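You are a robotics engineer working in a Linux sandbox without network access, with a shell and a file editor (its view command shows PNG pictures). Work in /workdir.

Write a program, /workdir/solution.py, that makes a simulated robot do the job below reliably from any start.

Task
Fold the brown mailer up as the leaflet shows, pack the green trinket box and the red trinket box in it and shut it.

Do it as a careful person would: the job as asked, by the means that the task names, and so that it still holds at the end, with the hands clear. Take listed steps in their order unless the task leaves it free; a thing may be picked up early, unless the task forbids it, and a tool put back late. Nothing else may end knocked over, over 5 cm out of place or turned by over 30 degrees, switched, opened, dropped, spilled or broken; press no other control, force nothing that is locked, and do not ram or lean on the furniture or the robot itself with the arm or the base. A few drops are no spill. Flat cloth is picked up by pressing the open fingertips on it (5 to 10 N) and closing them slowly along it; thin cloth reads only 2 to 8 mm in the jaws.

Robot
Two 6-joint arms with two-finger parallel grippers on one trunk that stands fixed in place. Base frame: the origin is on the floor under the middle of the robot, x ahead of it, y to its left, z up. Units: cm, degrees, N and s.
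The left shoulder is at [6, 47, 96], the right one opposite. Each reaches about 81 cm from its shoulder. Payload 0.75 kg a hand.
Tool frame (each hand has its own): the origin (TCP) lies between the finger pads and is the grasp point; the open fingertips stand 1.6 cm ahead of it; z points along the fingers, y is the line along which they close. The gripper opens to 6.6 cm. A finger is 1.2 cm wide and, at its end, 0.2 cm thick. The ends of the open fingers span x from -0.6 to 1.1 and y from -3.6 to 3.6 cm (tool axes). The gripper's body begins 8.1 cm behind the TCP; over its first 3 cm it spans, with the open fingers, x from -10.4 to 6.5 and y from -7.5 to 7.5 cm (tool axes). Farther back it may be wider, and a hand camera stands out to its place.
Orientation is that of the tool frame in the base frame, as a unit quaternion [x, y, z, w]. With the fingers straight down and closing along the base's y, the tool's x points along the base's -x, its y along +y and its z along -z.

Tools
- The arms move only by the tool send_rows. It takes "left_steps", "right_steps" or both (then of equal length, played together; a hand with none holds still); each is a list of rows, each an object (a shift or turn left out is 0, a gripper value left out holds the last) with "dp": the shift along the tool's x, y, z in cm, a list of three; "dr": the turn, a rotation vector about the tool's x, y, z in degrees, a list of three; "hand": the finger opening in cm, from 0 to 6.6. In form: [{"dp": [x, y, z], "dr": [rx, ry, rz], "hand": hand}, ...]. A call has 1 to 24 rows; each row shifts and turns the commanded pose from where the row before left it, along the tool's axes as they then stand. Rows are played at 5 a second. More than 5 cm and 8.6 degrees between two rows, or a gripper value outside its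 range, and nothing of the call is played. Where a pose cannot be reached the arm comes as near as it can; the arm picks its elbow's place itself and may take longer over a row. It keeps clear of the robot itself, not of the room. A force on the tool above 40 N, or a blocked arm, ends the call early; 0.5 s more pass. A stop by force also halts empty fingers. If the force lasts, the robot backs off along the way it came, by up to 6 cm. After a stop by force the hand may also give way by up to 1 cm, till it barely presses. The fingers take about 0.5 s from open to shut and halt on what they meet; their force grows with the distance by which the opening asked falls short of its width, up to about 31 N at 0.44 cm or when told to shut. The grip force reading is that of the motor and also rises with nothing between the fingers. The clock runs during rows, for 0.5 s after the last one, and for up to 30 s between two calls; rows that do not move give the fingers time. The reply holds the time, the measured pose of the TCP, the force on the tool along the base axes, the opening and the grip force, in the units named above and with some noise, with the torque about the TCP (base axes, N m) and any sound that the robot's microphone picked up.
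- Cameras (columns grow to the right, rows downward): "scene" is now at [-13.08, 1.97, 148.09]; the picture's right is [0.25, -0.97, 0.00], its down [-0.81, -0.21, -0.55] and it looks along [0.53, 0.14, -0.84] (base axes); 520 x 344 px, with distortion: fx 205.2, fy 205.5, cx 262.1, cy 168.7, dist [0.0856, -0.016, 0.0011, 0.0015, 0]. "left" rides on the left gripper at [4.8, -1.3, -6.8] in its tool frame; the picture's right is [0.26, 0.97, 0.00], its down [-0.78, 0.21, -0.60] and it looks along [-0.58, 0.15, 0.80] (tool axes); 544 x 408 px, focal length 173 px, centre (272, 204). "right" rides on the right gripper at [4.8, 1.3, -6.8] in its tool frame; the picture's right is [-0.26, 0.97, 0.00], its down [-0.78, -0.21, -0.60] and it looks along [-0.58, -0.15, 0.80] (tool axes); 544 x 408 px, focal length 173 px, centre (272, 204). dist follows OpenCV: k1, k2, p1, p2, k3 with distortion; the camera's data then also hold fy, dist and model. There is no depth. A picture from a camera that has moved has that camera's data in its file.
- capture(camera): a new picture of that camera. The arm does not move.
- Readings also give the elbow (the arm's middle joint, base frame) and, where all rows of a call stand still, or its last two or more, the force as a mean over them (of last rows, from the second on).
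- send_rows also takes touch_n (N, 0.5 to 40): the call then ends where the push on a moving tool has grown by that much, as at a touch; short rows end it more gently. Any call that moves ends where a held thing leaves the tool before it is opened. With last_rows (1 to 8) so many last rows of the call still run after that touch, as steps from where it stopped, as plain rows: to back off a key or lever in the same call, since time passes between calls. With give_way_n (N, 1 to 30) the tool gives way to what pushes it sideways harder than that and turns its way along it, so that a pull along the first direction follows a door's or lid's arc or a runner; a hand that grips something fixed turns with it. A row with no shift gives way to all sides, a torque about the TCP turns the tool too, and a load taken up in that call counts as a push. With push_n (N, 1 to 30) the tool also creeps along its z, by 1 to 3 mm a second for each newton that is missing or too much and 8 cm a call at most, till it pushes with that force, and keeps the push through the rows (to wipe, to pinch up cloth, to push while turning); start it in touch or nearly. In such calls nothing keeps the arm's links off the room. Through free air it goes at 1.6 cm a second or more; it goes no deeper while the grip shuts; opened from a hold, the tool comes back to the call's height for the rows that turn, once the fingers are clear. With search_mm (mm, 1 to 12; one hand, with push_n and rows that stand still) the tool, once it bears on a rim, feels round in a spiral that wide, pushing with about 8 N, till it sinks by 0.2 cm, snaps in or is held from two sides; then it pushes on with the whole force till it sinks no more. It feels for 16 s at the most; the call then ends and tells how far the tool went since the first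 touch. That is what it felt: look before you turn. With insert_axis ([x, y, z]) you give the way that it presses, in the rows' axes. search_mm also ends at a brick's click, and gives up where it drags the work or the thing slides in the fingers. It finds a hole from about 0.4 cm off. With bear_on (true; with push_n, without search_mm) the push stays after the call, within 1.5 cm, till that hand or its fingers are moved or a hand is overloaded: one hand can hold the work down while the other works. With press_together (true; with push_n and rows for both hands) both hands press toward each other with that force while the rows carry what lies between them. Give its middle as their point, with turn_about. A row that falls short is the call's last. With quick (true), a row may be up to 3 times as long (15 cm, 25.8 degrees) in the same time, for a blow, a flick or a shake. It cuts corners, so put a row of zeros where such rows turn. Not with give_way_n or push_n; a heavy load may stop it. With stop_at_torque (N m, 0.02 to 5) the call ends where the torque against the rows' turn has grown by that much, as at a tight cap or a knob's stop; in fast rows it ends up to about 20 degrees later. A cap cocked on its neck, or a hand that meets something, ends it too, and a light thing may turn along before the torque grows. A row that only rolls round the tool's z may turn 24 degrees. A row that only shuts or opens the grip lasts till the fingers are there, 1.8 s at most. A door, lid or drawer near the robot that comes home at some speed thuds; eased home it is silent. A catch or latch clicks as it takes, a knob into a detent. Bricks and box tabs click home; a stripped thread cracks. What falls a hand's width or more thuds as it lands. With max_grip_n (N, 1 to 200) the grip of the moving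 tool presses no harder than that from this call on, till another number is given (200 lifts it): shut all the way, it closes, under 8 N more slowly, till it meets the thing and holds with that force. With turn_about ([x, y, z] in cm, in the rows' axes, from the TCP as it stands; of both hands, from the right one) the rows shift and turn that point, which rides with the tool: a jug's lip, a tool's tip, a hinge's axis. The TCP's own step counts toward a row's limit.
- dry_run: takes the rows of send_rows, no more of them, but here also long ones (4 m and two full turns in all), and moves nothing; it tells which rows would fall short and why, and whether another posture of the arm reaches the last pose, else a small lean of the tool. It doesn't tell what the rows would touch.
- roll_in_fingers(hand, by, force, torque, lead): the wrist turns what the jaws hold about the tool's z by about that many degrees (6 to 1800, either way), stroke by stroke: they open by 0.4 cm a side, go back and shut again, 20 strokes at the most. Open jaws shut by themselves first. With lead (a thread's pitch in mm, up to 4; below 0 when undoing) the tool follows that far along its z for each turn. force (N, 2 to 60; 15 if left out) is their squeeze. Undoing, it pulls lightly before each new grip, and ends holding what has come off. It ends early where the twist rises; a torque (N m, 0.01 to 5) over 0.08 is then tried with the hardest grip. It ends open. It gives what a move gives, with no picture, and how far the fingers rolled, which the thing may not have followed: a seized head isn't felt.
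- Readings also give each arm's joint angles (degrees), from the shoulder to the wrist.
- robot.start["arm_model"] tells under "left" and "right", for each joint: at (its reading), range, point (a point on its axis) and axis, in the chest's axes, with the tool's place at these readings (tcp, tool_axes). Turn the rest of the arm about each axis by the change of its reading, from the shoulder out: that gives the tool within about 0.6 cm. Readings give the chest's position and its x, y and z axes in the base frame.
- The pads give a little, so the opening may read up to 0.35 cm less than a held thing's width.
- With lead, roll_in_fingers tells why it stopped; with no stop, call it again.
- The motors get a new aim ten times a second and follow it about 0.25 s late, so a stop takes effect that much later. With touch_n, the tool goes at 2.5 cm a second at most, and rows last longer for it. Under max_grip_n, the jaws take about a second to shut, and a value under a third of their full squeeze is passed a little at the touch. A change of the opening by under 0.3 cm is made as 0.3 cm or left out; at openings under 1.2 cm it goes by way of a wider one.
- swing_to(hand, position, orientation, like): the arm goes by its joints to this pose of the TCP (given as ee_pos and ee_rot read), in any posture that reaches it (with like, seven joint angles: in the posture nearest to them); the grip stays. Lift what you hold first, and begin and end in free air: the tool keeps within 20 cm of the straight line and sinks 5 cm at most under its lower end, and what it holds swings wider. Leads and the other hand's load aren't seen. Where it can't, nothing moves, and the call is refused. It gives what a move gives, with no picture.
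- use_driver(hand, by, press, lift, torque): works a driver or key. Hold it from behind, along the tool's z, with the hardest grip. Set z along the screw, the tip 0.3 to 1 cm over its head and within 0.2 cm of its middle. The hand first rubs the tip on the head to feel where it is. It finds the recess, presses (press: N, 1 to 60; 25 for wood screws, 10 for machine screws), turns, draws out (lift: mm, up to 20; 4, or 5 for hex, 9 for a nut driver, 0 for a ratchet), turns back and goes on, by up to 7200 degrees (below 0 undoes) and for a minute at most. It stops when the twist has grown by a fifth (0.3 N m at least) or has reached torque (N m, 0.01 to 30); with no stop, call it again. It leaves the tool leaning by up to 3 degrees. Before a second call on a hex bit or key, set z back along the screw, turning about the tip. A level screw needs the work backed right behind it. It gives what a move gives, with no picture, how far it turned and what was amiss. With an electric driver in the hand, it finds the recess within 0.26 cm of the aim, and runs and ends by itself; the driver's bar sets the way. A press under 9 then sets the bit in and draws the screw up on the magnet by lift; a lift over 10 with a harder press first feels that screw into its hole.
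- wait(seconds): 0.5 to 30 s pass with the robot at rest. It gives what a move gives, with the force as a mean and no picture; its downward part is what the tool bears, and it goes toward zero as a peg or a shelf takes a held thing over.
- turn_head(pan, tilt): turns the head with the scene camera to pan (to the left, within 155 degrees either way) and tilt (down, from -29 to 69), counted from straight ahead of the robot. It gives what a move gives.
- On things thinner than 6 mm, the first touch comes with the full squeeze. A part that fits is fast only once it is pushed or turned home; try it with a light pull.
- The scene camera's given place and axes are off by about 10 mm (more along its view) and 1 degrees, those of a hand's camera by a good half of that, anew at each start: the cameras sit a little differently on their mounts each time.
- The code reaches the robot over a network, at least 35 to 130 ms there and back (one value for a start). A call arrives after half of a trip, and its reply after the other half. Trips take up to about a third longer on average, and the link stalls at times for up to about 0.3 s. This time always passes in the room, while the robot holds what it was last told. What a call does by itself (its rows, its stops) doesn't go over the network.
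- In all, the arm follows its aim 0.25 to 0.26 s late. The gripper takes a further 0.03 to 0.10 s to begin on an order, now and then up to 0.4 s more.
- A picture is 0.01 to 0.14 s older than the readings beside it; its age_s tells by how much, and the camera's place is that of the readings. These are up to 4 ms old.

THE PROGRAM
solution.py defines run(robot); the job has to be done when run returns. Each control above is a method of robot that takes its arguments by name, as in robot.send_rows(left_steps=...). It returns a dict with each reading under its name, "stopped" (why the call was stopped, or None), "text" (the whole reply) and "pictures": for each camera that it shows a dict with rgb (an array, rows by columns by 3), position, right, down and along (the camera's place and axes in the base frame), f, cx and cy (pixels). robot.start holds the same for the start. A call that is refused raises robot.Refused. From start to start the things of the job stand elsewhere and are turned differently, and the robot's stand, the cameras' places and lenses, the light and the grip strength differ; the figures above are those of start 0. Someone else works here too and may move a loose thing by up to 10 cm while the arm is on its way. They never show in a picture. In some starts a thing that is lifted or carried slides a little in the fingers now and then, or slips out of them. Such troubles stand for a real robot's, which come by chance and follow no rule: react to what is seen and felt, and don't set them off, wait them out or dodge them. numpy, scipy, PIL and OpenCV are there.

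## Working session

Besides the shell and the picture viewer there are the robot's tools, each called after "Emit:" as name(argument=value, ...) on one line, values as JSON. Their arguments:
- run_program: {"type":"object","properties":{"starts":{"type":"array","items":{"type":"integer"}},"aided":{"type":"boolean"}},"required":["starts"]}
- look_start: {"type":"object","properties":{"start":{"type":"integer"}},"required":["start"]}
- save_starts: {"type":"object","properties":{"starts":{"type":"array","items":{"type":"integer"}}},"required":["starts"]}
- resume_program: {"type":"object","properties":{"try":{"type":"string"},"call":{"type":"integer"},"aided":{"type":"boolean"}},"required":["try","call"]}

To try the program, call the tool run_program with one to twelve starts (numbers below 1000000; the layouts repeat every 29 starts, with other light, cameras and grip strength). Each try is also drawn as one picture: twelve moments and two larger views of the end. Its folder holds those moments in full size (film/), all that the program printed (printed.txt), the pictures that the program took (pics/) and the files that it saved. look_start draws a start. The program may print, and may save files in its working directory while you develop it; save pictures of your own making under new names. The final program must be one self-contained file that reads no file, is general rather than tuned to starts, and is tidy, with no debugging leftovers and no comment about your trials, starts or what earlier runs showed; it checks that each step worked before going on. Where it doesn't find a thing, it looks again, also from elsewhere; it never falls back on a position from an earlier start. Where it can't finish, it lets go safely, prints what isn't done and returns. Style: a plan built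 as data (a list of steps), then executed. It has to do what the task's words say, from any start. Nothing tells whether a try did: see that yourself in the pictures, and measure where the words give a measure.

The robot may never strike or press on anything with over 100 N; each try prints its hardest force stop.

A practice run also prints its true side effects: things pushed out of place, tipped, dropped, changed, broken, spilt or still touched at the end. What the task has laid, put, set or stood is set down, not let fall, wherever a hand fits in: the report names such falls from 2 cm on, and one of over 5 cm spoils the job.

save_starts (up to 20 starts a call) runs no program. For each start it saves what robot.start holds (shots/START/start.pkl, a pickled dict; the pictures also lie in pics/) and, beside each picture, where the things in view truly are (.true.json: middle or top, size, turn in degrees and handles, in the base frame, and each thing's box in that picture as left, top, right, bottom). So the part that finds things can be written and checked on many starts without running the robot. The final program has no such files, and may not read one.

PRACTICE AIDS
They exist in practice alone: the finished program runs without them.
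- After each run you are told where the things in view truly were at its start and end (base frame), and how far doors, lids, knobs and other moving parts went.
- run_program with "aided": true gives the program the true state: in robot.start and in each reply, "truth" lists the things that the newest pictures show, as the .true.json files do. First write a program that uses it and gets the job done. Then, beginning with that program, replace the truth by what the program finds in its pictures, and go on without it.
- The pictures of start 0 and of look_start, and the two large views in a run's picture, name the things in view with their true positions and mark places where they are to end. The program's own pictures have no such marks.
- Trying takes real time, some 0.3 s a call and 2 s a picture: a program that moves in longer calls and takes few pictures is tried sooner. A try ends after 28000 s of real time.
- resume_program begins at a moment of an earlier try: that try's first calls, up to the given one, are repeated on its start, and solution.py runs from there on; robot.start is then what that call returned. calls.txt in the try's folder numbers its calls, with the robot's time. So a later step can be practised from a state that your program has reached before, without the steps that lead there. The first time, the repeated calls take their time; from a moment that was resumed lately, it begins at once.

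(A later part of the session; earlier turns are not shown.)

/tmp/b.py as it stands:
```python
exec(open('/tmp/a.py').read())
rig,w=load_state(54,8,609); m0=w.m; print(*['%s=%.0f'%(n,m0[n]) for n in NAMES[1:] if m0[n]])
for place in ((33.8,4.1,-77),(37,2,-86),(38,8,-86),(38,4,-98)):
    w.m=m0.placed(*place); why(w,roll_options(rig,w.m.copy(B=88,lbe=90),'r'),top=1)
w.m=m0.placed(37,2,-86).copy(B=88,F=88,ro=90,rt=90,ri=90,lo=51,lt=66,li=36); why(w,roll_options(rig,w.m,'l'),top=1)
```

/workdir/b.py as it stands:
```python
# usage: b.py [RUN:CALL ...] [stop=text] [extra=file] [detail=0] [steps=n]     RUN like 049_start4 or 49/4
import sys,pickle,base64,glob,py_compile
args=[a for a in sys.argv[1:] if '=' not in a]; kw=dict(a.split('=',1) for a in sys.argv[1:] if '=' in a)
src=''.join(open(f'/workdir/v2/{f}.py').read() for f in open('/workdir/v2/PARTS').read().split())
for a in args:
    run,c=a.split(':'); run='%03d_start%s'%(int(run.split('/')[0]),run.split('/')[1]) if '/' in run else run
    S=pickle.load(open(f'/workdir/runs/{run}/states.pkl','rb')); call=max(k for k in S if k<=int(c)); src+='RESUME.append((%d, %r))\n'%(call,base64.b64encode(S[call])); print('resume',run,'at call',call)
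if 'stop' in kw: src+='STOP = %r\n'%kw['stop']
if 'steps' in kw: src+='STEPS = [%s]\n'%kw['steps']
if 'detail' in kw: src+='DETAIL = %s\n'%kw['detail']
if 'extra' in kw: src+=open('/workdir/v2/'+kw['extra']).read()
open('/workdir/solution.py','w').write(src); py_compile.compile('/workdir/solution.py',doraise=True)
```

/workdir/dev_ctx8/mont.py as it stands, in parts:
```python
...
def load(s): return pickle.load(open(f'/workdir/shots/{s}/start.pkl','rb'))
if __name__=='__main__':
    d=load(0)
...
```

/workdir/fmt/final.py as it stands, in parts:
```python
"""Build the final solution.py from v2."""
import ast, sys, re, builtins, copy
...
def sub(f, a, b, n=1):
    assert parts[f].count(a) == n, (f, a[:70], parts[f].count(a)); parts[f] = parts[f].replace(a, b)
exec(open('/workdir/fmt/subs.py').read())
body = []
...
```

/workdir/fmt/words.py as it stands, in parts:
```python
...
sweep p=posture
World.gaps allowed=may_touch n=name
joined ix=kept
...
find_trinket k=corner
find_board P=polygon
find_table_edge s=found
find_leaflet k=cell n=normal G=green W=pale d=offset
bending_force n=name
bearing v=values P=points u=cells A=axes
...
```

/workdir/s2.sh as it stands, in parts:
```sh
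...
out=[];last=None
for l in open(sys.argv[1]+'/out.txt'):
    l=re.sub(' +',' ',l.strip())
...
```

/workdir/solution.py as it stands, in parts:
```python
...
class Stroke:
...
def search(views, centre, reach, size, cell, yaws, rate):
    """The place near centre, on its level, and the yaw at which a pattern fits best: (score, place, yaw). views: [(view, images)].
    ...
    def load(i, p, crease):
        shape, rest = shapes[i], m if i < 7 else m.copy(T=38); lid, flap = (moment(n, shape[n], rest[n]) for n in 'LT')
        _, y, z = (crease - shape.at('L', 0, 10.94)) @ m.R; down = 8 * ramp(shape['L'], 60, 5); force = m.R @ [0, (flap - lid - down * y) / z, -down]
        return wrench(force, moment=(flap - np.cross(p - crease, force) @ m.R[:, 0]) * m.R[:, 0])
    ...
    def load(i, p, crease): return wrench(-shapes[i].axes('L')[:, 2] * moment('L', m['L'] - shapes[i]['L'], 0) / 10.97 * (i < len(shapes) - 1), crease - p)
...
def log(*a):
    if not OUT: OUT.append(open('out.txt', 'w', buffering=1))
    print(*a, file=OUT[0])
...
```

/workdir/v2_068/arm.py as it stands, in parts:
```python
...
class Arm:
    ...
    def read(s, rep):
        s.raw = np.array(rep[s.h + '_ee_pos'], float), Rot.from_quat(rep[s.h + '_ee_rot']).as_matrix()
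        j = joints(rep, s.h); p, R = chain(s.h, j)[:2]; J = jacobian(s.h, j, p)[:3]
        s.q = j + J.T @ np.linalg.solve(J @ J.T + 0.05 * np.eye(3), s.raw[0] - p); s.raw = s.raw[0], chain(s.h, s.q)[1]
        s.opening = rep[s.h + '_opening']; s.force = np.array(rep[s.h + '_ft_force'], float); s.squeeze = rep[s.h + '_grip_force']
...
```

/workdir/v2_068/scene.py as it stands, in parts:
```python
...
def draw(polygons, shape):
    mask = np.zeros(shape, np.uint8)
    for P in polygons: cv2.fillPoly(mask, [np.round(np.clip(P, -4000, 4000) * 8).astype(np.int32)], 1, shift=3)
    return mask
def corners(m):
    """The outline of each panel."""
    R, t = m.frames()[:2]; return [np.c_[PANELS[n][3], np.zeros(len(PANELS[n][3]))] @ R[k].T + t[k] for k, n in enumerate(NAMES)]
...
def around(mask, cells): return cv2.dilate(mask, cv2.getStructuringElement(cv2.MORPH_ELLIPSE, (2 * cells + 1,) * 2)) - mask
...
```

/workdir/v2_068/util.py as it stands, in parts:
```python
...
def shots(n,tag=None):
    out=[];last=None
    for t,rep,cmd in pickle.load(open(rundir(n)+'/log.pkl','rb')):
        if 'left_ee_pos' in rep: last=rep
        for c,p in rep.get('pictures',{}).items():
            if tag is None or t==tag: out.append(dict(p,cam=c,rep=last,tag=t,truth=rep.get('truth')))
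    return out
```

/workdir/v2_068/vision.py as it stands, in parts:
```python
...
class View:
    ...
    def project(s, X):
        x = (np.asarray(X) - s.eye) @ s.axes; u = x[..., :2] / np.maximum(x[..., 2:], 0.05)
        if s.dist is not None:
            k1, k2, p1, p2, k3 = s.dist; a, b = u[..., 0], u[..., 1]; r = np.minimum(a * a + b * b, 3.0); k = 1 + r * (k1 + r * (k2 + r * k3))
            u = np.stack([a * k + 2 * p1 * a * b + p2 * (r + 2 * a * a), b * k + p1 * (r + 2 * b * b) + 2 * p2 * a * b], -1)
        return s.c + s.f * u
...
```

```bash
cd /workdir && python3 - <<'E'
p='/workdir/fmt/words.py'; s=open(p).read()
s=s.replace('World.gaps allowed=may_touch n=name','World.gaps allowed=may_touch n=panel')
s=s.replace('find_board P=polygon','find_board P=polygon\nfinger_holds n=name\ndrag_options n=name\ncheck_corner k=later')
open(p,'w').write(s)
open('/workdir/fmt/subs.py','a').write('''sub('scene', 'mailer = draw([v.project(P) for P in corners(m)], v.lum.shape); evidence = (v.kind[..., 0] - v.kind[..., 2]) * (1 - mailer - around(mailer, 2))', 'card = draw([v.project(P) for P in corners(m)], v.lum.shape); evidence = (v.kind[..., 0] - v.kind[..., 2]) * (1 - card - around(card, 2))')
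''')
E
time python3 fmt/final.py 2>&1 | cut -c1-200; sed -n 1,520p fmt/out.py
```

```text
3695 lines; [] too long
unused in outline {'panel'}
unused in Arm.read {'R'}
unused in plan_roll {'stroke'}
unused in park {'stroke'}
unused in put_back {'stroke'}
unused in with_both {'world'}
"""Fold the brown mailer, pack the green and the red trinket box in it and shut it.

The program finds the flat blank and calibrates both arms and all three cameras on it. Then it works through PLAN, a
list of steps. For each step it chooses, from a model of the hinged card, a stroke for one hand and mostly a hold for
the other. It plays them with the force that the crease needs, looks at the result, and goes on only when the step's own
test is met.

Units are cm, degrees and N, in the base frame. Throughout, p is a position, R a matrix whose columns are axes, q the
six joint angles of an arm, X an array of points and u an array of pixels. A box is (centre, axes, half size).
"""

import collections
import contextlib
import copy
import functools
import heapq
import itertools
import math
import re

import cv2
import numpy as np
from scipy.spatial.distance import cdist
from scipy.spatial.transform import Rotation


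# --- Geometry ---------------------------------------------------------------------------------------------------------

UP = np.array([0, 0, 1.0])


def unit(vector):
    vector = np.asarray(vector, float)
    return vector / np.linalg.norm(vector)


def frame(z, y=None, x=None):
    """Axes with that z, and with y or x as near to the given direction as can be."""
    z = unit(z)
    if y is not None:
        y = unit(np.asarray(y, float) - z * np.dot(y, z))
        x = np.cross(y, z)
    else:
        x = unit(np.asarray(x, float) - z * np.dot(x, z))
        y = np.cross(z, x)
    return np.column_stack([x, y, z])


def rotvec(R):
    """The rotation vector of a rotation matrix."""
    if 0 < np.trace(R) < 2.999:
        return np.degrees(cv2.Rodrigues(np.ascontiguousarray(R))[0].ravel())
    return Rotation.from_matrix(R).as_rotvec(degrees=True)


def rotation(vector):
    """The rotation matrix of a rotation vector."""
    return cv2.Rodrigues(np.radians(np.asarray(vector, float)))[0]


def about_z(angle):
    return rotation([0, 0, angle])


def orthonormal(matrix):
    """The nearest rotation matrix."""
    u, _, vt = np.linalg.svd(matrix)
    return u @ vt


def sind(angle):
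    return math.sin(math.radians(angle))


def cosd(angle):
    return math.cos(math.radians(angle))


# --- Kinematics of the arms -------------------------------------------------------------------------------------------

# Where the hands' cameras nominally sit, in the tool's axes, and where the shoulders are.
CAMERA_AXES = {'left': orthonormal(np.array([[0.26, 0.97, 0], [-0.78, 0.21, -0.6], [-0.58, 0.15, 0.8]]).T),
               'right': orthonormal(np.array([[-0.26, 0.97, 0], [-0.78, -0.21, -0.6], [-0.58, -0.15, 0.8]]).T)}
CAMERA_PLACE = {'left': np.array([4.8, -1.3, -6.8]), 'right': np.array([4.8, 1.3, -6.8])}
SHOULDER = {'left': np.array([6, 47, 96.0]), 'right': np.array([6, -47, 96.0])}

# The left arm mirrors the right one. Lengths of the links, and the angle by which the upper arm is offset.
SIGN = {'left': -1.0, 'right': 1.0}
TOOL_AXES = np.array([[0, 0, 1.0], [0, 1, 0], [-1, 0, 0]])
UPPER_ARM = 30.594
ELBOW_OFFSET = 11.31
FOREARM = 30.0
HAND_LENGTH = 19.97


def about_axis(axis, angle):
    """The rotation about the x, y or z axis (0, 1 or 2)."""
    cos = math.cos(math.radians(angle))
    sin = math.sin(math.radians(angle))
    if axis == 0:
        return np.array([[1, 0, 0], [0, cos, -sin], [0, sin, cos]])
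    if axis == 1:
        return np.array([[cos, 0, sin], [0, 1, 0], [-sin, 0, cos]])
    return np.array([[cos, -sin, 0], [sin, cos, 0], [0, 0, 1]])


def kinematics(hand, q):
    """The TCP's position and axes at these joint angles, each joint's axis and a point on it."""
    sign = SIGN[hand]
    A = about_axis(2, sign * q[0])
    B = A @ about_axis(1, q[1] + ELBOW_OFFSET)
    C = A @ about_axis(1, q[1] + q[2] - 90)
    D = C @ about_axis(0, sign * q[3])
    E = D @ about_axis(1, q[4])
    F = E @ about_axis(0, sign * q[5])
    elbow = SHOULDER[hand] + UPPER_ARM * B[:, 2]
    wrist = elbow + FOREARM * C[:, 0]
    p = wrist + HAND_LENGTH * E[:, 0]
    axes = np.array([sign * A[:, 2], A[:, 1], A[:, 1], sign * C[:, 0], D[:, 1], sign * E[:, 0]])
    return p, F @ TOOL_AXES, axes, np.array([SHOULDER[hand], SHOULDER[hand], elbow, wrist, wrist, wrist])


def inverse_kinematics(hand, p, R):
    """The joint angles that bring the TCP to a pose with the elbow up, or None."""
    sign = SIGN[hand]
    wrist = np.asarray(p) - HAND_LENGTH * R[:, 2] - SHOULDER[hand]
    radius = math.hypot(wrist[0], wrist[1])
    distance = math.hypot(radius, wrist[2])
    cos_elbow = (distance * distance - UPPER_ARM ** 2 - FOREARM ** 2) / (2 * UPPER_ARM * FOREARM)
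    if abs(cos_elbow) > 1:
        return None
    elbow = math.acos(cos_elbow)
    lean = math.atan2(radius, wrist[2]) - math.atan2(FOREARM * math.sin(elbow), UPPER_ARM + FOREARM * math.cos(elbow))
    heading = math.degrees(math.atan2(wrist[1], wrist[0]))
    q1 = math.degrees(lean) - ELBOW_OFFSET
    q2 = math.degrees(elbow) + ELBOW_OFFSET
    W = (about_axis(2, heading) @ about_axis(1, q1 + q2 - 90)).T @ R @ TOOL_AXES.T
    return np.array([sign * heading, q1, q2, sign * math.degrees(math.atan2(W[1, 0], -W[2, 0])),
                     math.degrees(math.acos(max(-1, min(1, W[0, 0])))),
                     sign * math.degrees(math.atan2(W[0, 1], W[0, 2]))])


def joint_angles(reply, hand):
    """The six joint angles in a reply, without the fixed one."""
    angles = reply[hand + '_joint angles']
    return np.array(angles[:2] + angles[3:], float)


# --- Model of the mailer ----------------------------------------------------------------------------------------------

# Height of the table and thickness of the card; half sizes of a trinket box and of the board that the boxes stand on.
TABLE_Z = 74.0
THICKNESS = 0.28
TRINKET = np.array([2.2, 3.2, 1.15])
BOARD = np.array([7.0, 6.0, 0.3])


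def _arc(cx, cy, radius, first, last, count):
    """Points on an arc."""
    return [(cx + radius * math.cos(angle), cy + radius * math.sin(angle))
            for angle in np.radians(np.linspace(first, last, count))]


def _mirrored(half):
    """A polygon from its right half."""
    return half + [(-x, y) for x, y in half[::-1]]


def _panels():
    """For each panel of the flat blank: its parent, a point on its crease, that crease's direction, and its outline."""
    panels = {'floor': (None, None, None, _mirrored([(8.33, -5.65), (8.33, 5.65)])),
              'F': ('floor', (0, -5.65), (-1, 0),
                    _mirrored(_arc(0, -10.97, 1.0, 80, 0, 4) + [(8.05, -10.97), (8.05, -5.65)])),
              'B': ('floor', (0, 5.65), (1, 0), _mirrored([(8.05, 5.65), (8.05, 10.94)])),
              'L': ('B', (0, 10.94), (1, 0), _mirrored([(7.22, 10.94), (7.22, 21.91)])),
              'T': ('L', (0, 21.91), (1, 0), _mirrored([(6.72, 21.91)] + _arc(4.85, 24.83, 1.87, 0, 90, 5)))}
    ear = [(8.0, 5.98), (12.9, 5.98), (13.35, 6.4), (13.35, 9.2), (10.8, 10.6), (8.0, 10.75)]
    tab = [(19.57, 1.9), (19.9, 2.05), (19.9, 3.8), (19.57, 3.95), (19.57, 5.08), (14.3, 5.35)]
    for side, sign in (('l', -1), ('r', 1)):
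        for name, parent, x, poly in (
                ('fe', 'F', 8.0, [(x, -y) for x, y in ear[::-1]]), ('be', 'B', 8.0, ear),
                ('o', 'floor', 8.33,
                 [(8.33, -5.65), (9.0, -5.8), (13.63, -5.8), (13.63, 5.8), (9.0, 5.8), (8.33, 5.65)]),
                ('t', side + 'o', 13.63, [(13.63, -5.35), (14.3, -5.35), (14.3, 5.35), (13.63, 5.35)]),
                ('i', side + 't', 14.3, [(x, -y) for x, y in tab[::-1]] + tab),
                ('w', 'L', 7.2,
                 [(7.2, 11.2), (8.3, 11.65), (9.5, 12.6), (10.5, 14.0), (11.6, 15.9), (11.6, 19.85), (7.2, 21.3)])):
            panels[side + name] = parent, (sign * x, 0), (0, -sign), [(sign * u, v) for u, v in poly][::sign]
    return panels


# Panels: 'floor', 'F' front wall, 'B' back wall, 'L' lid, 'T' tuck flap; and, after 'l' or 'r' for the side, 'fe' front
# ear, 'be' back ear, 'o' outer wall, 't' wall top, 'i' inner wall, 'w' lid wing. A panel's name also names the crease
# that joins it to its parent.
PANELS = _panels()
NAMES = list(PANELS)
INDEX = {name: i for i, name in enumerate(NAMES)}
SLOTS = [[(sx * x, sy * y) for x, y in ((7.47, 1.8), (7.47, 4.2), (7.95, 4.2), (7.95, 1.8))][::sx * sy]
         for sx in (1, -1) for sy in (1, -1)]


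def _lineage():
    """For each panel, the creases between it and the floor."""
    lineage = np.zeros((len(NAMES), len(NAMES)), bool)
    for name in NAMES[1:]:
        lineage[INDEX[name]] = lineage[INDEX[PANELS[name][0]]]
        lineage[INDEX[name], INDEX[name]] = True
    return lineage


def _rim(step=0.45):
    """Points along the cut edges of both faces: their places, outward normals, faces and panels."""
    points, out, owner = [], [], []
    for panel, poly in [(INDEX[name], PANELS[name][3]) for name in NAMES] + [(0, slot) for slot in SLOTS]:
        for start, end in zip(np.array(poly), np.roll(poly, -1, 0)):
            length = np.linalg.norm(end - start)
            count = int(length / step)
            for i in range(count if length > 0.5 else 0):
                points.append(start + (end - start) * (i + 0.5) / count)
                out.append([(end - start)[1] / length, -(end - start)[0] / length])
                owner.append(panel)
    points, out, count = np.array(points), np.array(out), len(points)
    face = np.repeat([1.0, -1.0], count)
    return (np.c_[np.tile(points, (2, 1)), face * THICKNESS / 2], np.c_[np.tile(out, (2, 1)), 0 * face], face,
            np.tile(owner, 2))


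def _labels():
    """A map of the flat blank with the number of the panel in each cell, 20 cells to the cm."""
    labels = np.full((840, 840), -1, np.int16)
    for panel, poly in [(INDEX[name], PANELS[name][3]) for name in NAMES] + [(-1, slot) for slot in SLOTS]:
        cv2.fillPoly(labels, [np.round((np.array(poly) + [21, 13]) * 20 * 16).astype(np.int32)], panel, shift=4)
    return labels


LINEAGE = _lineage()
RIM, RIM_OUT, RIM_FACE, RIM_OWNER = _rim()
LABELS = _labels()


class Mailer:
    """Place of the floor panel and the angle of each crease (0 is flat)."""

    def __init__(self, pos, R, angles=None):
        self.pos = np.array(pos, float)
        self.R = np.array(R, float)
        self.angles = np.zeros(len(NAMES)) if angles is None else np.array(angles, float)
        self.known = {}

    def copy(self, **angles):
        """A copy, with these creases at other angles."""
        mailer = Mailer(self.pos, self.R, self.angles)
        for name, angle in angles.items():
            mailer[name] = angle
        return mailer

    def __getitem__(self, name):
        return self.angles[INDEX[name]]

    def __setitem__(self, name, angle):
        self.angles[INDEX[name]] = angle

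    @property
    def yaw(self):
        return math.degrees(math.atan2(self.R[1, 0], self.R[0, 0]))

    def memo(self):
        """What has been worked out for the present place and shape."""
        key = self.pos.tobytes(), self.R.tobytes(), self.angles.tobytes()
        if self.known.get('key') != key:
            self.known = {'key': key}
        return self.known

    def frames(self):
        """For each panel: its turn and shift from the flat blank, and its crease's axis and a point on that."""
        if 'frames' in self.memo():
            return self.known['frames']
        count = len(NAMES)
        R = np.zeros((count, 3, 3))
        t = np.zeros((count, 3))
        axes = np.zeros((count, 3))
        pivots = np.zeros((count, 3))
        R[0], t[0] = self.R, self.pos
        for k in range(1, count):
            parent, p, axis, _ = PANELS[NAMES[k]]
            j = INDEX[parent]
            p = np.array([*p, 0.0])
            axis = np.array([*axis, 0.0])
            R[k] = R[j] @ (about_axis(0, axis[0] * self.angles[k]) if axis[0]
                           else about_axis(1, axis[1] * self.angles[k]))
            pivots[k] = R[j] @ p + t[j]
            t[k] = pivots[k] - R[k] @ p
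            axes[k] = R[j] @ axis
        self.known['frames'] = R, t, axes, pivots
        return R, t, axes, pivots

    def at(self, name, x, y, z=0.0):
        """Where a point of the flat blank is, taken as a part of that panel."""
        R, t, _, _ = self.frames()
        return R[INDEX[name]] @ [x, y, z] + t[INDEX[name]]

    def axes(self, name):
        return self.frames()[0][INDEX[name]]

    def placed(self, x, y, yaw):
        """The same shape at another place on the table."""
        return Mailer([x, y, self.pos[2]], about_z(yaw), self.angles)


def cast(frames, eye, rays):
    """Depth and number of the first panel that each ray meets."""
    R, t = frames[:2]
    origin = np.einsum('kji,kj->ki', R, eye - t)
    directions = np.einsum('kji,nj->kni', R, rays)
    z = -origin[:, None, 2] / np.where(abs(directions[..., 2]) < 1e-9, 1e-9, directions[..., 2])
    cells = np.clip((origin[:, None, :2] + directions[..., :2] * z[..., None] + [21, 13]) * 20 + 0.5, 0,
                    839).astype(int)
    z = np.where((LABELS[cells[..., 1], cells[..., 0]] == np.arange(len(R))[:, None]) & (z > 0), z, np.inf)
    return z.min(0), z.argmin(0)


# --- Fitting the model to pictures ------------------------------------------------------------------------------------

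# The table's colour as chroma() gives it, and the outline of a finger as its hand's camera sees it.
TABLE_HUE = np.array([-0.33, 0.08], np.float32)
FINGER = np.array([[1.491, 1.47, -1.5], [0.863, 0.174, 1.516], [0.863, 0, 1.516], [-0.096, 0, 1.491],
                   [-1.675, 0.429, -3.0]])


def sample(image, pixels):
    """The image's values at these pixels."""
    pixels = np.asarray(pixels, np.float32)
    flat = pixels.reshape(-1, pixels.shape[-2], 2) if pixels.ndim > 2 else pixels[None]
    out = cv2.remap(image, flat[..., 0], flat[..., 1], cv2.INTER_LINEAR, borderMode=cv2.BORDER_REPLICATE)
    return out.reshape(pixels.shape[:-1] + image.shape[2:])


def ramp(x, start, end):
    """0 at start, 1 at end, and straight in between."""
    return np.clip((x - start) / (end - start), 0, 1)


def chroma(rgb):
    """The logarithms of red over green and of green over blue."""
    logs = np.log(cv2.GaussianBlur(rgb.astype(np.float32), (0, 0), 0.7) + 4)
    return np.dstack([logs[..., 0] - logs[..., 1], logs[..., 1] - logs[..., 2]])


class View:
    """A picture with the place of its camera."""

    def __init__(self, picture, eye, axes):
        self.rgb = picture['rgb']
        self.eye = np.array(eye, float)
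        self.axes = np.array(axes, float)
        self.focal = np.array([picture['f'], picture.get('fy', picture['f'])])
        self.centre = np.array([picture['cx'], picture['cy']]) - 0.5
        self.distortion = picture.get('dist')
        self.given_eye, self.given_axes = self.eye.copy(), self.axes.copy()
        self.info = np.diag(1 / np.array([1.5] * 3 + [4.0] * 3) ** 2)
        self.image = cv2.GaussianBlur(self.rgb.astype(np.float32), (0, 0), 0.5)
        self.hidden = np.zeros(self.rgb.shape[:2], np.uint8)

    def project(self, X):
        """The pixels at which these points are seen."""
        x = (np.asarray(X) - self.eye) @ self.axes
        u = x[..., :2] / np.maximum(x[..., 2:], 0.05)
        if self.distortion is not None:
            k1, k2, p1, p2, k3 = self.distortion
            a, b = u[..., 0], u[..., 1]
            r = np.minimum(a * a + b * b, 3.0)
            u = np.stack([a * k + 2 * p1 * a * b + p2 * (r + 2 * a * a), b * k + p1 * (r + 2 * b * b) + 2 * p2 * a * b],
                         -1)
        return self.centre + self.focal * u

    def classify(self):
        """How much each pixel looks like card, like something behind it, like the green table; the table gives the
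        white balance.
        """
        hue = chroma(self.rgb)
        self.light = light = self.image.mean(-1)
        seen = 1.0 - self.hidden
        table = (hue[..., 0] < -0.18) & (light > 30) & (self.hidden == 0)
        self.hue = hue = hue - (np.median(hue[table], 0) - TABLE_HUE if table.sum() > 500 else 0)
        self.bright = np.percentile(light[table], 80) if table.sum() > 500 else 120.0
        card = (ramp(hue[..., 0], 0.0, 0.1) * ramp(hue[..., 1], 0.05, 0.14) * ramp(hue[..., 0], 0.7, 0.55)
                * ramp(light, 8, 16))
        green = ramp(hue[..., 0], -0.1, -0.22) * ramp(hue[..., 1], -0.12, -0.04) * ramp(light, 8, 14)
        pale = ramp(light / self.bright, 0.55, 0.75) * ramp(hue[..., 0], 0.1, 0.04)
        self.kind = (np.dstack([card, np.maximum(green, pale), green]) * seen[..., None]).astype(np.float32)

    def inside(self, u, margin=4):
        height, width = self.rgb.shape[:2]
        return ((u[..., 0] > margin) & (u[..., 0] < width - 1 - margin) & (u[..., 1] > margin)
                & (u[..., 1] < height - 1 - margin))


def rim_points(frames, numbers):
    """Where these points of the rim are."""
    R, t = frames[:2]
    panel = RIM_OWNER[numbers]
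    return np.einsum('nij,nj->ni', R[panel], RIM[numbers]) + t[panel]


def outline(view, frames):
    """The card's visible contour: rim numbers, pixels, outward normals and whether more card lies behind."""
    R = frames[0][RIM_OWNER]
    X = rim_points(frames, slice(None))
    sight = X - view.eye
    z = sight @ view.axes[:, 2]
    out = np.einsum('nij,nj->ni', R, RIM_OUT)
    up = R[:, :, 2] * RIM_FACE[:, None]
    u = view.project(X)
    numbers = np.flatnonzero(((sight * out).sum(1) * (sight * up).sum(1) < 0) & (z > 1.5) & view.inside(u))
    X = X[numbers]
    sight = sight[numbers]
    z = z[numbers]
    u = u[numbers]
    out = out[numbers]
    up = up[numbers]
    tangent = np.cross(up, out)
    side = np.cross(sight, tangent)
    side /= np.linalg.norm(side, axis=1)[:, None] + 1e-9
    side *= np.sign((side * (out + up)).sum(1))[:, None]
    along = view.project(X + 0.02 * tangent) - u
    length = np.linalg.norm(along, axis=1) + 1e-9
    normals = np.c_[along[:, 1], -along[:, 0]] / length[:, None]
    normals *= np.sign((normals * (view.project(X + 0.02 * side) - u)).sum(1))[:, None]
    pixel = (z / view.focal[0])[:, None]
    rays = np.vstack([sight, sight + side * pixel * 2.5])
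    depth, panel = cast(frames, view.eye, rays)
    count = len(numbers)
    distance = np.linalg.norm(sight, axis=1)
    gap = (depth[count:] - 1) * distance
    behind = np.isfinite(gap)
    ok = ((depth[:count] - 1) * distance > -0.25) & (gap > 0.7) & (length > 0.04)
    return numbers[ok], u[ok], normals[ok], behind[ok]


def edge_scores(view, u, normals, behind, reach):
    """How much each place along the normals n through the pixels u looks like an edge of the card, and the colours
    there.
    """
    steps = np.arange(-reach - 3, reach + 4.0)
    pixels = u[:, None] + normals[:, None] * steps[:, None]
    along = np.c_[-normals[:, 1], normals[:, 0]][:, None]
    rgb = sum(sample(view.image, pixels + offset * along) for offset in (-1.2, 0, 1.2)) / 3
    kind = sample(view.kind, pixels) * view.inside(pixels, 0)[..., None]

    def before(values):
        return (values[:, 1:-5] + values[:, 2:-4]) / 2

    def after(values):
        return (values[:, 4:-2] + values[:, 5:-1]) / 2

    card, back = kind[..., 0], kind[..., 1]
    light = np.log(rgb.mean(-1) + 6)
    step = abs(after(light) - before(light))
    both = np.minimum(before(card), after(card))
    score = np.where(behind[:, None], both * step / (step + 0.1), before(card) * after(back))
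    return score * (1 - 0.4 * (steps[3:-3] / (reach + 0.5)) ** 2), rgb


def find_edges(view, frames, reach, inner=True, skip=None):
    """The card's edges near the model's contour: rim numbers, pixels, normals and weights."""
    numbers, u, normals, behind = outline(view, frames)
    keep = (inner | ~behind) & (True if skip is None else ~skip[RIM_OWNER[numbers]])
    numbers = numbers[keep]
    u = u[keep]
    normals = normals[keep]
    behind = behind[keep]
    if len(numbers) == 0:
        return numbers, u, normals, np.zeros(0)
    score, rgb = edge_scores(view, u, normals, behind, reach)
    best = score.argmax(1)
    i = np.arange(len(best))
    window = rgb[i[:, None], best[:, None] + np.arange(7)]
    change = window[:, 5:].mean(1) - window[:, :2].mean(1)
    slope = np.maximum((np.diff(window, axis=1) * change[:, None]).sum(-1), 0)
    slope = np.maximum(slope - 0.15 * slope.max(1, keepdims=True), 0)
    off = best - reach + (slope * (np.arange(6) - 2.5)).sum(1) / (slope.sum(1) + 1e-6)
    weight = np.where(behind, 0.3, 1) * ramp(score[i, best], 0.25, 0.6)
    ok = weight > 0
    return numbers[ok], (u + normals * off[:, None])[ok], normals[ok], weight[ok]


def fit(mailer, views, spread, reaches=(12, 8, 5, 3, 3), move=(1.0, 3.0), lift=(0.02, 0.1), inner=True, skip=None):
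    """Fit the mailer and the cameras' places to the edges in the views. Returns the mailer and its covariance."""
    prior, mailer = mailer, mailer.copy()
    panels = len(NAMES)
    size = 5 + panels + 6 * len(views)
    deg = math.pi / 180
    sigma = np.r_[move[0], move[0], lift[0], lift[1], lift[1], move[1], [spread.get(name, 0.01) for name in NAMES[1:]]]
    for reach in reaches:
        frames = mailer.frames()
        found = [find_edges(view, frames, reach, inner and reach < 9, skip) for view in views]
        for _ in range(3):
            frames = mailer.frames()
            H = np.zeros((size, size))
            g = np.zeros(size)
            own = np.arange(5 + panels)
            H[own, own] = 1 / sigma ** 2
            g[own] = np.r_[mailer.pos - prior.pos, rotvec(mailer.R @ prior.R.T),
                           (mailer.angles - prior.angles)[1:]] / sigma ** 2
            for j, (view, (numbers, target, normal, weight)) in enumerate(zip(views, found)):
                camera = 5 + panels + 6 * j + np.arange(6)
                H[np.ix_(camera, camera)] += view.info
                g[camera] += view.info @ np.r_[view.eye - view.given_eye, rotvec(view.axes @ view.given_axes.T)]
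                view.support = 0.0
                if len(numbers) == 0:
                    continue
                X = rim_points(frames, numbers)
                u = view.project(X)
                r = ((u - target) * normal).sum(1)
                G = np.stack([((view.project(X + 0.01 * e) - u) * normal).sum(1) * 100 for e in np.eye(3)], 1)
                hinge = ((np.cross(X[:, None] - frames[3][None, 1:], G[:, None]) * frames[2][None, 1:]).sum(-1)
                         * LINEAGE[RIM_OWNER[numbers], 1:])
                J = np.c_[G, np.cross(X - mailer.pos, G) * deg, hinge * deg, -G, -np.cross(X - view.eye, G) * deg]
                scale = max(0.8, reach / 3.5)
real	0m6.990s
user	0m5.418s
sys	0m0.067s
```

```bash
cd /workdir && cat > fmt/replay.py <<'E'
import sys, pickle, json, glob, re, os, numpy as np
from PIL import Image
prog, run, out = sys.argv[1:4]; d = '/workdir/runs/' + run
LOG = [x[0] for x in pickle.load(open(d + '/log.pkl', 'rb'))]; kinds = [None] + [l.split()[-1] for l in open(d + '/calls.txt')]
clicks = {int(re.search(r' [lr](\d+) \[', l)[1]): l.count('click') for l in open(d + '/out.txt') if 'click' in l and 'heard' in l}
class Diverged(BaseException): pass
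def reply(i):
    pics = {}
    for f in glob.glob(f'{d}/pics/{i:03d}_*.json'): pics[f[:-5].split('_')[-1]] = dict(json.load(open(f)), rgb=np.array(Image.open(f[:-5] + '.png').convert('RGB')))
    return dict(LOG[i], pictures=pics, text='heard ' + 'click ' * clicks.get(i, 0))
class Robot:
    class Refused(Exception): pass
    def __init__(s): s.start = reply(0); s.calls = []
    def __getattr__(s, name):
        def call(**kw):
            s.calls.append((name, kw)); i = len(s.calls)
            if i >= len(LOG): return reply(len(LOG) - 1)
            if kinds[i] != name: raise Diverged(i, kinds[i], name)
            return reply(i)
        return call
os.makedirs('/tmp/replay', exist_ok=True); os.chdir('/tmp/replay'); ns = {'__name__': 'solution'}; exec(compile(open(prog).read(), prog, 'exec'), ns); robot = Robot()
try: ns['run'](robot)
except Diverged as e: print('diverged', e)
print(prog, run, len(robot.calls), 'calls of', len(kinds) - 1); pickle.dump(robot.calls, open(out, 'wb'))
E
python3 b.py && cp solution.py /tmp/devbuild.py && cp fmt/out.py /tmp/finalbuild.py
(OMP_NUM_THREADS=1 OPENBLAS_NUM_THREADS=1 python3 fmt/replay.py /tmp/devbuild.py 068_start73 /tmp/c_dev.pkl > /tmp/r_dev.txt 2>&1 &) ; (OMP_NUM_THREADS=1 OPENBLAS_NUM_THREADS=1 python3 fmt/replay.py /tmp/finalbuild.py 068_start73 /tmp/c_fin.pkl > /tmp/r_fin.txt 2>&1 &)
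sed -n 535,1010p fmt/out.py
```

```text
# --- Driving the soft arms --------------------------------------------------------------------------------------------

# The point between the fingertips, from the TCP; each joint's stiffness (N m per degree) and its greatest sag
# (degrees).
TIP = np.array([0.38, 0, 1.51])
STIFFNESS = np.radians([75, 275, 235, 52, 190, 25])
MOST_SAG = np.array([1.0, 2.7, 2.1, 1.3, 1.5, 1.7])


class Trouble(Exception):
    """A step can't go on as planned."""


class NoRoom(Trouble):
    """The hands can't do a step where the mailer lies."""


class NoWay(Trouble):
    """An arm finds no free way."""


class Slipped(Trouble):
    """What the jaws held has left them."""


class Lost(Exception):
    """The mailer can't be made out in the pictures."""


class Moved(Trouble):
    """A thing isn't where it was seen."""


def jacobian(hand, q, point=None):
    """How a point of the hand shifts and turns for each degree of each joint."""
    p, R, axes, pivots = kinematics(hand, q)
    p = p + R @ TIP if point is None else point
    return np.vstack([np.cross(axes, p - pivots).T * math.pi / 180, axes.T])


def wrench(force=None, at=(0, 0, 0), moment=0.0):
    """Force and moment about the point between the fingertips, for a force that acts that far from it."""
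    force = np.zeros(3) if force is None else np.asarray(force, float)
    return force if len(force) == 6 else np.r_[force, np.cross(at, force) + moment]


class Arm:
    """One arm. Its poses are true poses of the point between the fingertips."""

    def __init__(self, hand):
        self.hand = hand
        self.offsets = np.zeros(6)
        self.base = np.zeros(3)
        self.tip = TIP.copy()
        self.camera_place = CAMERA_PLACE[hand]
        self.camera_axes = CAMERA_AXES[hand]
        self.friction = np.array([0.28, 0.7, 0.26, 0.2, 0.18, 0.28])
        self.planted = self.gripping = self.unsure = False
        self.held = None
        self.sag = np.zeros(6)
        self.side = np.zeros(6)
        self.load = np.zeros(3)

    def read(self, reply):
        """Take the readings of a reply. The rounded joint angles are refined by the TCP's position."""
        self.raw = (np.array(reply[self.hand + '_ee_pos'], float),
                    Rotation.from_quat(reply[self.hand + '_ee_rot']).as_matrix())
        angles = joint_angles(reply, self.hand)
        p, R = kinematics(self.hand, angles)[:2]
        J = jacobian(self.hand, angles, p)[:3]
        self.q = angles + J.T @ np.linalg.solve(J @ J.T + 0.05 * np.eye(3), self.raw[0] - p)
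        self.raw = self.raw[0], kinematics(self.hand, self.q)[1]
        self.opening = reply[self.hand + '_opening']
        self.force = np.array(reply[self.hand + '_ft_force'], float)
        self.squeeze = reply[self.hand + '_grip_force']

    def pose(self, q=None):
        p, R = kinematics(self.hand, (self.q if q is None else q) + self.offsets)[:2]
        return p + R @ self.tip + self.base, R

    def solve(self, p, R):
        """The joint readings at which the hand truly has this pose, or None."""
        q = inverse_kinematics(self.hand, np.asarray(p) - R @ self.tip - self.base, R)
        return None if q is None else q - self.offsets

    def camera(self, q=None):
        """The true place and axes of the hand's camera."""
        p, R = self.pose(q)
        return p + R @ (self.camera_place - TIP), R @ self.camera_axes

    def give(self, q, load):
        """By how much the joints yield while the hand exerts this load."""
        return jacobian(self.hand, q).T @ (load * np.repeat([180 / math.pi, 1], 3)) / 100 / STIFFNESS

    def aims(self, path, loads):
        """Joint commands that make up for sag and friction and press with the given loads."""
        out, side, last = [], self.side.copy(), self.q
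        for q, load in zip(path, loads):
            side = np.clip(side + (q - last) / 0.08, -1, 1) * (not self.planted)
            last, self.load = q, wrench(load)
            out.append(q + self.give(q, self.load) + self.sag + self.friction * side)
        self.side, self.goal = side, last
        return out


class Rig:
    """The robot, seen as two calibrated arms."""

    def __init__(self, robot):
        self.robot = robot
        self.clicks = 0
        self.head = None
        self.left, self.right = self.arms = Arm('left'), Arm('right')
        self.take(robot.start)
        for arm in self.arms:
            self.sync(arm)

    def other(self, arm):
        return self.arms[arm is self.left]

    def take(self, reply):
        """Note the readings and the clicks in a reply."""
        self.clicks += sum(line.count('click') for line in reply.get('text', '').splitlines() if 'heard' in line)
        if 'left_ee_pos' in reply:
            for arm in self.arms:
                arm.read(reply)
        return reply

    def sync(self, arm):
        """Take the arm to be commanded to where it is."""
        arm.commanded = arm.raw
        arm.goal = arm.q.copy()
        arm.side = np.zeros(6)
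        arm.load = np.zeros(3)

    def command(self, arm, pose, q):
        """Set the commanded pose by a swing, in the posture nearest to q. Returns whether the swing got there."""
        reply = self.take(self.robot.swing_to(hand=arm.hand, position=pose[0].tolist(),
                                              orientation=Rotation.from_matrix(pose[1]).as_quat().tolist(),
                                              like=[q[0], q[1], 0, *q[2:]]))
        arm.unsure = bool(reply['stopped'])
        arm.commanded = arm.raw if arm.unsure else pose[:2]
        return not arm.unsure

    def swing(self, arm, q):
        """Swing an arm to these joint angles."""
        self.command(arm, kinematics(arm.hand, q), q)
        arm.goal = np.array(q, float)
        arm.side = np.zeros(6)
        arm.load = np.zeros(3)

    def resume(self, poses):
        """A stop drops the commands to somewhere near the tools. Set them to these poses again."""
        for arm in self.arms:
            arm.commanded, arm.unsure = arm.raw, True
        with contextlib.suppress(self.robot.Refused):
            for _ in range(3):
                if all(self.command(arm, pose, arm.q) for arm, pose in poses):
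                    return

    def make_sure(self, arm):
        """After a stop or a row that fell short the commanded pose is known only roughly; a small swing sets it anew.
        """
        if arm.unsure:
            with contextlib.suppress(self.robot.Refused):
                self.swing(arm, arm.q + arm.sag - [0, 0.5, 0, 0, 0, 0])
                arm.goal = arm.q.copy()

    def script(self, aims):
        """The rows of one call toward the first of these aims, each with the number of its aim and the poses that it
        commands. aims: [{arm: (position, axes, opening)}].
        """
        script = []
        for i, aim in enumerate(aims):
            gaps = {arm: (p - arm.commanded[0], rotvec(R @ arm.commanded[1].T)) for arm, (p, R, _) in aim.items()}
            parts = math.ceil(max(max(np.linalg.norm(shift) / 4.9, np.linalg.norm(turn) / 8.4, 0.1)
                                  for shift, turn in gaps.values()))
            if len(script) + parts > 24:
                break
            for _ in range(parts):
                script.append((i, {}, {}))
                for arm, (shift, turn) in gaps.items():
                    pos, R = arm.commanded
                    arm.commanded = script[-1][2][arm] = pos + shift / parts, rotation(turn / parts) @ R
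                    script[-1][1][arm] = row = {'dp': (R.T @ shift / parts).tolist(),
                                                'dr': (R.T @ turn / parts).tolist()}
                    if aim[arm][2] is not None:
                        row['hand'] = float(np.clip(aim[arm][2], 0, 6.6))
            for arm in aim:
                arm.commanded = aim[arm][:2]
        return script

    def play(self, plans, **options):
        """plans: {arm: [(joints, opening or None, load)]}, one entry for each row.

        A flap that leaves a hand which only pushes it doesn't end them.
        """
        aims = [{} for _ in range(max(map(len, plans.values())))]
        patience = 4
        for arm, plan in plans.items():
            postures, openings, loads = zip(*plan, *[(plan[-1][0], None, plan[-1][2])] * (len(aims) - len(plan)))
            for aim, q, opening in zip(aims, arm.aims(postures, loads), openings):
                aim[arm] = *kinematics(arm.hand, q)[:2], opening
        while aims:
            resting = {arm: arm.commanded for arm in self.arms}
            script = self.script(aims)
            reply = self.take(self.robot.send_rows(
                **{arm.hand + '_steps': [rows[arm] for _, rows, _ in script] for arm in aims[0]}, **options))
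            stop = reply['stopped'] or ''
            short = ' '.join(text for name, text in reply.items() if 'out of reach' in name)
            slipped = 'held thing left' in stop
            row = re.search('row (\\d+)', stop or short)
            reached, _, poses = script[min(int(row[1]) if row else 24, len(script)) - 1]
            if slipped and patience and not any(arm.gripping and arm.hand + ' hand' in stop for arm in self.arms):
                self.resume(sorted({**resting, **poses}.items(), key=lambda entry: entry[0].hand + ' hand' in stop))
                aims = aims[reached:]
                patience -= 1
            elif stop:
                for arm in self.arms:
                    self.sync(arm)
                    arm.unsure = True
                raise (Slipped if slipped else Trouble)(stop)
            elif short:
                for arm, pose in poses.items():
                    self.sync(arm)
                    arm.commanded, arm.unsure = pose, True
                raise Trouble('a pose is out of reach')
            else:
                aims = aims[reached + 1:]

    def rows(self, arm, marks, speed=3.5, turn=6.0, straight=True):
        """Rows through the marks (position, axes[, opening[, load]]), straight or by the joints."""
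        out, q0, load0 = [], arm.goal, wrench(arm.load)
        for mark in marks:
            p, R, opening, load = (*mark, None, None)[:4]
            load = wrench(load)
            q1 = arm.solve(p, R)
            p0, R0 = arm.pose(q0)
            spin = rotvec(R @ R0.T)
            if q1 is None:
                raise Trouble('a pose is out of reach')
            if straight:
                count = max(1, math.ceil(max(np.linalg.norm(p - p0) / speed, np.linalg.norm(spin) / turn,
                                             np.linalg.norm((load - load0)[:3]) / 4)
                                         - 1e-6))
                path = [arm.solve(p0 + (p - p0) * t, rotation(spin * t) @ R0) for t in np.arange(1, count + 1) / count]
                if any(q is None for q in path):
                    raise Trouble('a path is out of reach')
            else:
                path = self.blend(arm, q0, q1, speed, turn)
                count = len(path)
            out += [(q, opening if i == 0 else None, load0 + (load - load0) * (i + 1) / count)
                    for i, q in enumerate(path)]
            q0, load0 = q1, load
        return out

    def blend(self, arm, q0, q1, speed=3.5, turn=6.0):
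        """Postures from q0 to q1 by the joints, one for each row."""
        poses = [arm.pose(q0 + (q1 - q0) * t) for t in np.linspace(0, 1, 9)]
        count = max(1, math.ceil(8 * max(max(np.linalg.norm(before[0] - after[0]) / speed,
                                             np.linalg.norm(rotvec(before[1].T @ after[1])) / turn)
                                         for before, after in zip(poses, poses[1:]))))
        return [q0 + (q1 - q0) * (i + 1) / count for i in range(count)]

    def move(self, arm, marks, speed=3.5, turn=6.0, straight=True, **options):
        """Take one hand through the marks."""
        arm.planted = False
        self.play({arm: self.rows(arm, marks, speed, turn, straight)}, **options)

    def settle(self, arm, tol=0.1, tries=4):
        """In free air: bring the tool to its goal, and learn how the arm sags here."""
        for _ in range(tries):
            miss = arm.goal - arm.q
            off = jacobian(arm.hand, arm.q) @ miss
            if np.linalg.norm(off[:3]) < tol and np.linalg.norm(off[3:]) < 1.0:
                return
            arm.sag = np.clip(arm.sag + 0.7 * miss, -MOST_SAG, MOST_SAG)
            self.play({arm: [(arm.goal, None, np.zeros(3))]})

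    def press(self, arm, load, opening=None, **options):
        """Bear with this load on what the fingers touch now."""
        arm.goal, arm.planted = arm.q.copy(), True
        self.play({arm: self.rows(arm, [(*arm.pose(), opening, load)])}, **options)

    def grip(self, arm, opening, **options):
        """Move the jaws and leave the arm as it is."""
        self.play({arm: [(arm.goal, opening, arm.load), (arm.goal, None, arm.load)]}, **options)

    def picture(self, name):
        return self.take(self.robot.capture(camera=name))['pictures'][name]


# --- Calibration ------------------------------------------------------------------------------------------------------


def finger_pixels(hand, mount, X, view):
    """Where a hand's camera sees points of the tool if it is shifted and turned on its mount by that much."""
    x = (X - CAMERA_PLACE[hand] - mount[:3]) @ (rotation(mount[3:]) @ CAMERA_AXES[hand])
    return view.centre + view.focal * x[..., :2] / x[..., 2:]


def finger_edges(hand, mount, opening, view):
    """Pixels along the fingers' outline, and its normals there."""
    pixels, normals = [], []
    for side in (1, -1):
        finger = (FINGER + [0, opening / 2, 0]) * [1, side, 1]
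        for i, t in ((0, np.linspace(0.06, 0.94, 14)), (2, np.linspace(0.25, 0.75, 5)),
                     (3, np.linspace(0.06, 0.94, 18))):
            u = finger_pixels(hand, mount, finger[i] + (finger[i + 1] - finger[i]) * t[:, None], view)
            along = unit(u[-1] - u[0])
            pixels.append(u)
            normals.append(np.tile(np.array([-along[1], along[0]]) * side, (len(t), 1)))
    return np.vstack(pixels), np.vstack(normals)


def finger_mask(arm, view, opening):
    """The pixels of a hand's camera that its own fingers cover."""
    mask = np.zeros(view.rgb.shape[:2], np.uint8)
    body = np.vstack([FINGER, [[1.5, 0.3, -1.5], [2.3, 0.5, -3.2], [2.3, 2.2, -3.2], [-1.9, 2.2, -4.4],
                               [-1.9, 0.6, -4.4], [2.4, 0.6, -5.8], [2.4, 2.2, -5.8]]])
    for side in (1, -1):
        x = ((body + [0, opening / 2, 0]) * [1, side, 1] - arm.camera_place) @ arm.camera_axes
        u = view.centre + view.focal * x[:, :2] / np.maximum(x[:, 2:], 0.4)
        for part in (u[:6], u[[0, 4, 5, 6, 7, 8, 9, 10, 11]]):
            cv2.fillConvexPoly(mask, cv2.convexHull(np.round(part).astype(np.int32)), 1)
    return cv2.dilate(mask, np.ones((3, 3), np.uint8))


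def find_mount(arm, shots):
    """Where the camera sits on the hand, from the fingers' outline. shots: [(opening, view)]."""
    view = shots[0][1]
    groups = {}
    for opening, shot in shots:
        groups.setdefault(round(opening), []).append((opening, shot.rgb))
    images = [(np.mean([o for o, _ in g]), np.max([image for _, image in g], 0).astype(np.float32).mean(-1))
              for g in groups.values()]
    mount, rng = np.zeros(6), np.random.default_rng(0)
    sigma = np.array([0.55, 0.55, 0.6, 0.45, 0.45, 0.45])
    for width, spread, count in ((5, 1.0, 700), (3, 0.3, 250), (1.5, 0.1, 200)):
        soft = [(o, cv2.GaussianBlur(np.log(g + 10), (0, 0), width * 0.7)) for o, g in images]

        def score(x):
            edges = [(g, *finger_edges(arm.hand, x, o, view)) for o, g in soft]
            return sum(np.clip(sample(g, U + N * width) - sample(g, U - N * width), -1, 1).sum() for g, U, N in edges)

        best = score(mount)
        for i in range(count):
            x = (rng.normal(size=6) * sigma * spread if spread == 1 and i < 400
                 else mount + rng.normal(size=6) * sigma * spread * 0.3)
            if score(x) > best:
                best, mount = score(x), x
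    for reach in (7, 5, 3, 3):
        found, t = [], np.arange(-reach, reach + 0.01, 0.25)
        for o, g in images:
            U, N = finger_edges(arm.hand, mount, o, view)
            line = sample(cv2.GaussianBlur(g, (0, 0), 0.6), U[:, None] + N[:, None] * t[:, None])
            slope = line[:, 4:] - line[:, :-4]
            top = slope.max(1, keepdims=True)
            weight = np.maximum(slope - 0.6 * top, 0) * (abs(np.arange(slope.shape[1]) - slope.argmax(1)[:, None]) < 6)
            found.append((o, U + N * ((weight * t[2:-2]).sum(1) / (weight.sum(1) + 1e-9))[:, None], N,
                          ramp(top[:, 0], 5, 20)))

        def miss(x):
            return np.concatenate([((finger_edges(arm.hand, x, o, view)[0] - T) * N).sum(1) * weight
                                   for o, T, N, weight in found]
                                  + [0.3 * x / sigma])

        for _ in range(3):
            r = miss(mount)
            J = np.array([(miss(mount + 1e-3 * e) - r) * 1e3 for e in np.eye(6)]).T
            weight = 1 / (1 + (r * 5 / reach) ** 2)
            weight[-6:] = 1
            mount = mount - np.linalg.solve(J.T @ (J * weight[:, None]), J.T @ (weight * r))
    arm.camera_place, arm.camera_axes = CAMERA_PLACE[arm.hand] + mount[:3], rotation(mount[3:]) @ CAMERA_AXES[arm.hand]


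def calibrate(rig, mailer, views):
    """Joint offsets of both arms and the flat blank's place, from views of it."""
    each = 12
    sigma = np.r_[5.0, 5, 10, np.tile([2.0, 1.2, 1.5, 3.5, 3, 2.5] + [0.1] * 3 + [0.06] * 3, 2)]
    x = np.zeros(3 + 2 * each)
    prior = mailer.copy()

    def apply(x):
        for arm, y in zip(rig.arms, x[3:].reshape(2, each)):
            arm.offsets, arm.base, arm.tip = y[:6], y[6:9], TIP + y[9:]
        return Mailer(prior.pos + [x[0], x[1], 0], about_z(x[2]) @ prior.R)

    for reaches, sure in (((36, 26, 18, 12, 8, 5, 3), (1.5, 4.0)), ((14, 9, 6, 4, 3), (0.7, 1.5)),
                          ((5, 3, 3), (0.7, 1.5))):
        seen = []
        for view in views:
            view.given_eye, view.given_axes = view.eye, view.axes = view.arm.camera(view.q)
            view.info = np.diag(1 / np.repeat(sure, 3) ** 2)
            C = fit(mailer, [view], {}, reaches, (1e-3, 1e-3), (1e-3, 1e-3), False)[1][-6:, -6:]
            if view.support > 30:
                seen.append((view, (view.eye - mailer.pos) @ mailer.R, mailer.R.T @ view.axes,
                             np.linalg.cholesky(np.linalg.inv(4 * C + np.diag(np.repeat([0.05, 0.1], 3) ** 2))).T))

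        def miss(x):
            placed = apply(x)
            out = []
            for view, eye, axes, W in seen:
                e, A = view.arm.camera(view.q)
                out.append(W @ np.r_[e - placed.pos - placed.R @ eye, rotvec(A @ (placed.R @ axes).T)])
            return np.array(out).reshape(-1, 6)

        for _ in range(8):
            r = miss(x)
            J = np.array([(miss(x + 1e-2 * e) - r).ravel() * 100 for e in np.eye(len(x))]).T
            size = np.linalg.norm(r, axis=1)
            weight = np.repeat(1 / (1 + (size / max(3.0, 1.5 * np.median(size))) ** 2) ** 2, 6)
            x = x - np.linalg.solve(J.T @ (J * weight[:, None]) + np.diag(1 / sigma ** 2),
                                    J.T @ (weight * r.ravel()) + x / sigma ** 2)
        mailer = apply(x)
    return mailer, [sum(view.arm is arm and e < 5 for (view, *_), e in zip(seen, size)) for arm in rig.arms]


# --- Choosing strokes and free ways -----------------------------------------------------------------------------------

# The range within which each joint is planned.
LIMITS = np.array([[-170, 170], [-100, 68], [10, 170], [-171, 171], [12, 122], [-171, 171]])


def _skin():
    """Points all over the flat blank, and the panel of each."""
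    grid = np.mgrid[-20:20:0.9, -11:27:0.9].reshape(2, -1).T
    panel = LABELS[((grid[:, 1] + 13) * 20).astype(int), ((grid[:, 0] + 21) * 20).astype(int)]
    half = len(RIM) // 2
    return (np.vstack([np.c_[grid, 0 * panel][panel >= 0], RIM[:half] * [1, 1, 0]]),
            np.r_[panel[panel >= 0], RIM_OWNER[:half]])


SKIN, SKIN_OWNER = _skin()


def skin(mailer):
    """Where the points of the skin are."""
    R, t = mailer.frames()[:2]
    return np.einsum('nij,nj->ni', R[SKIN_OWNER], SKIN) + t[SKIN_OWNER]


# The gripper's body, its camera and the wrist as boxes (centre, half size), from between the fingertips.
BODY = np.array([[-0.5, 0, -10.35, 1.8, 7.5, 1.1], [-5.3, 0, -13.1, 5.9, 2.3, 2.2], [3.4, 0, -9.9, 2.6, 2.4, 1.0],
                 [-1, 0, -20, 3.4, 3.8, 5.0]])
BODY_POINTS = np.vstack([
    box[:3]
    + box[3:] * np.stack(np.meshgrid(*[np.linspace(-1, 1, int(half / 1.6) + 2) for half in box[3:]]), -1).reshape(-1, 3)
    for box in BODY])


@functools.lru_cache(None)
def finger_points(opening, step=0.25):
    """Points along the edges of both fingers, in the tool's axes."""
    back = np.r_[np.arange(-0.1, 3, step), np.arange(3, 7.6, 2 * step)]
    return np.vstack([np.c_[x, side * (opening / 2 + y), -back]
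                      for x in (np.minimum(0.5 + 0.26 * back, 2.2), -np.minimum(0.5 + 0.4 * back, 3.0))
                      for side in (1, -1) for y in (0.095 * back, np.minimum(0.22 + 0.43 * back, 2.5))])


def hand_gaps(X, opening):
    """Distances of points (in the tool's axes, from between the fingertips) to the fingers and to the hand's body."""
    outside = abs(X[:, 1]) - opening / 2
    back = -X[:, 2]
    most = np.maximum
    taper = np.minimum(back, 6.3)
    x = abs(X[:, 0] + 0.07 * taper) - 0.5 - 0.33 * taper
    finger = most(
        most(most(0.095 * back - outside, (outside - 0.22 - 0.43 * back) * 0.92), most(outside - 2.5, x * 0.95)),
        most(-0.1 - back, back - 9.3))
    return finger, functools.reduce(np.minimum, [box_gap(X - box[:3], box[3:]) for box in BODY])


def box_gap(X, half):
    """How far points are outside a box that lies round the origin."""
```

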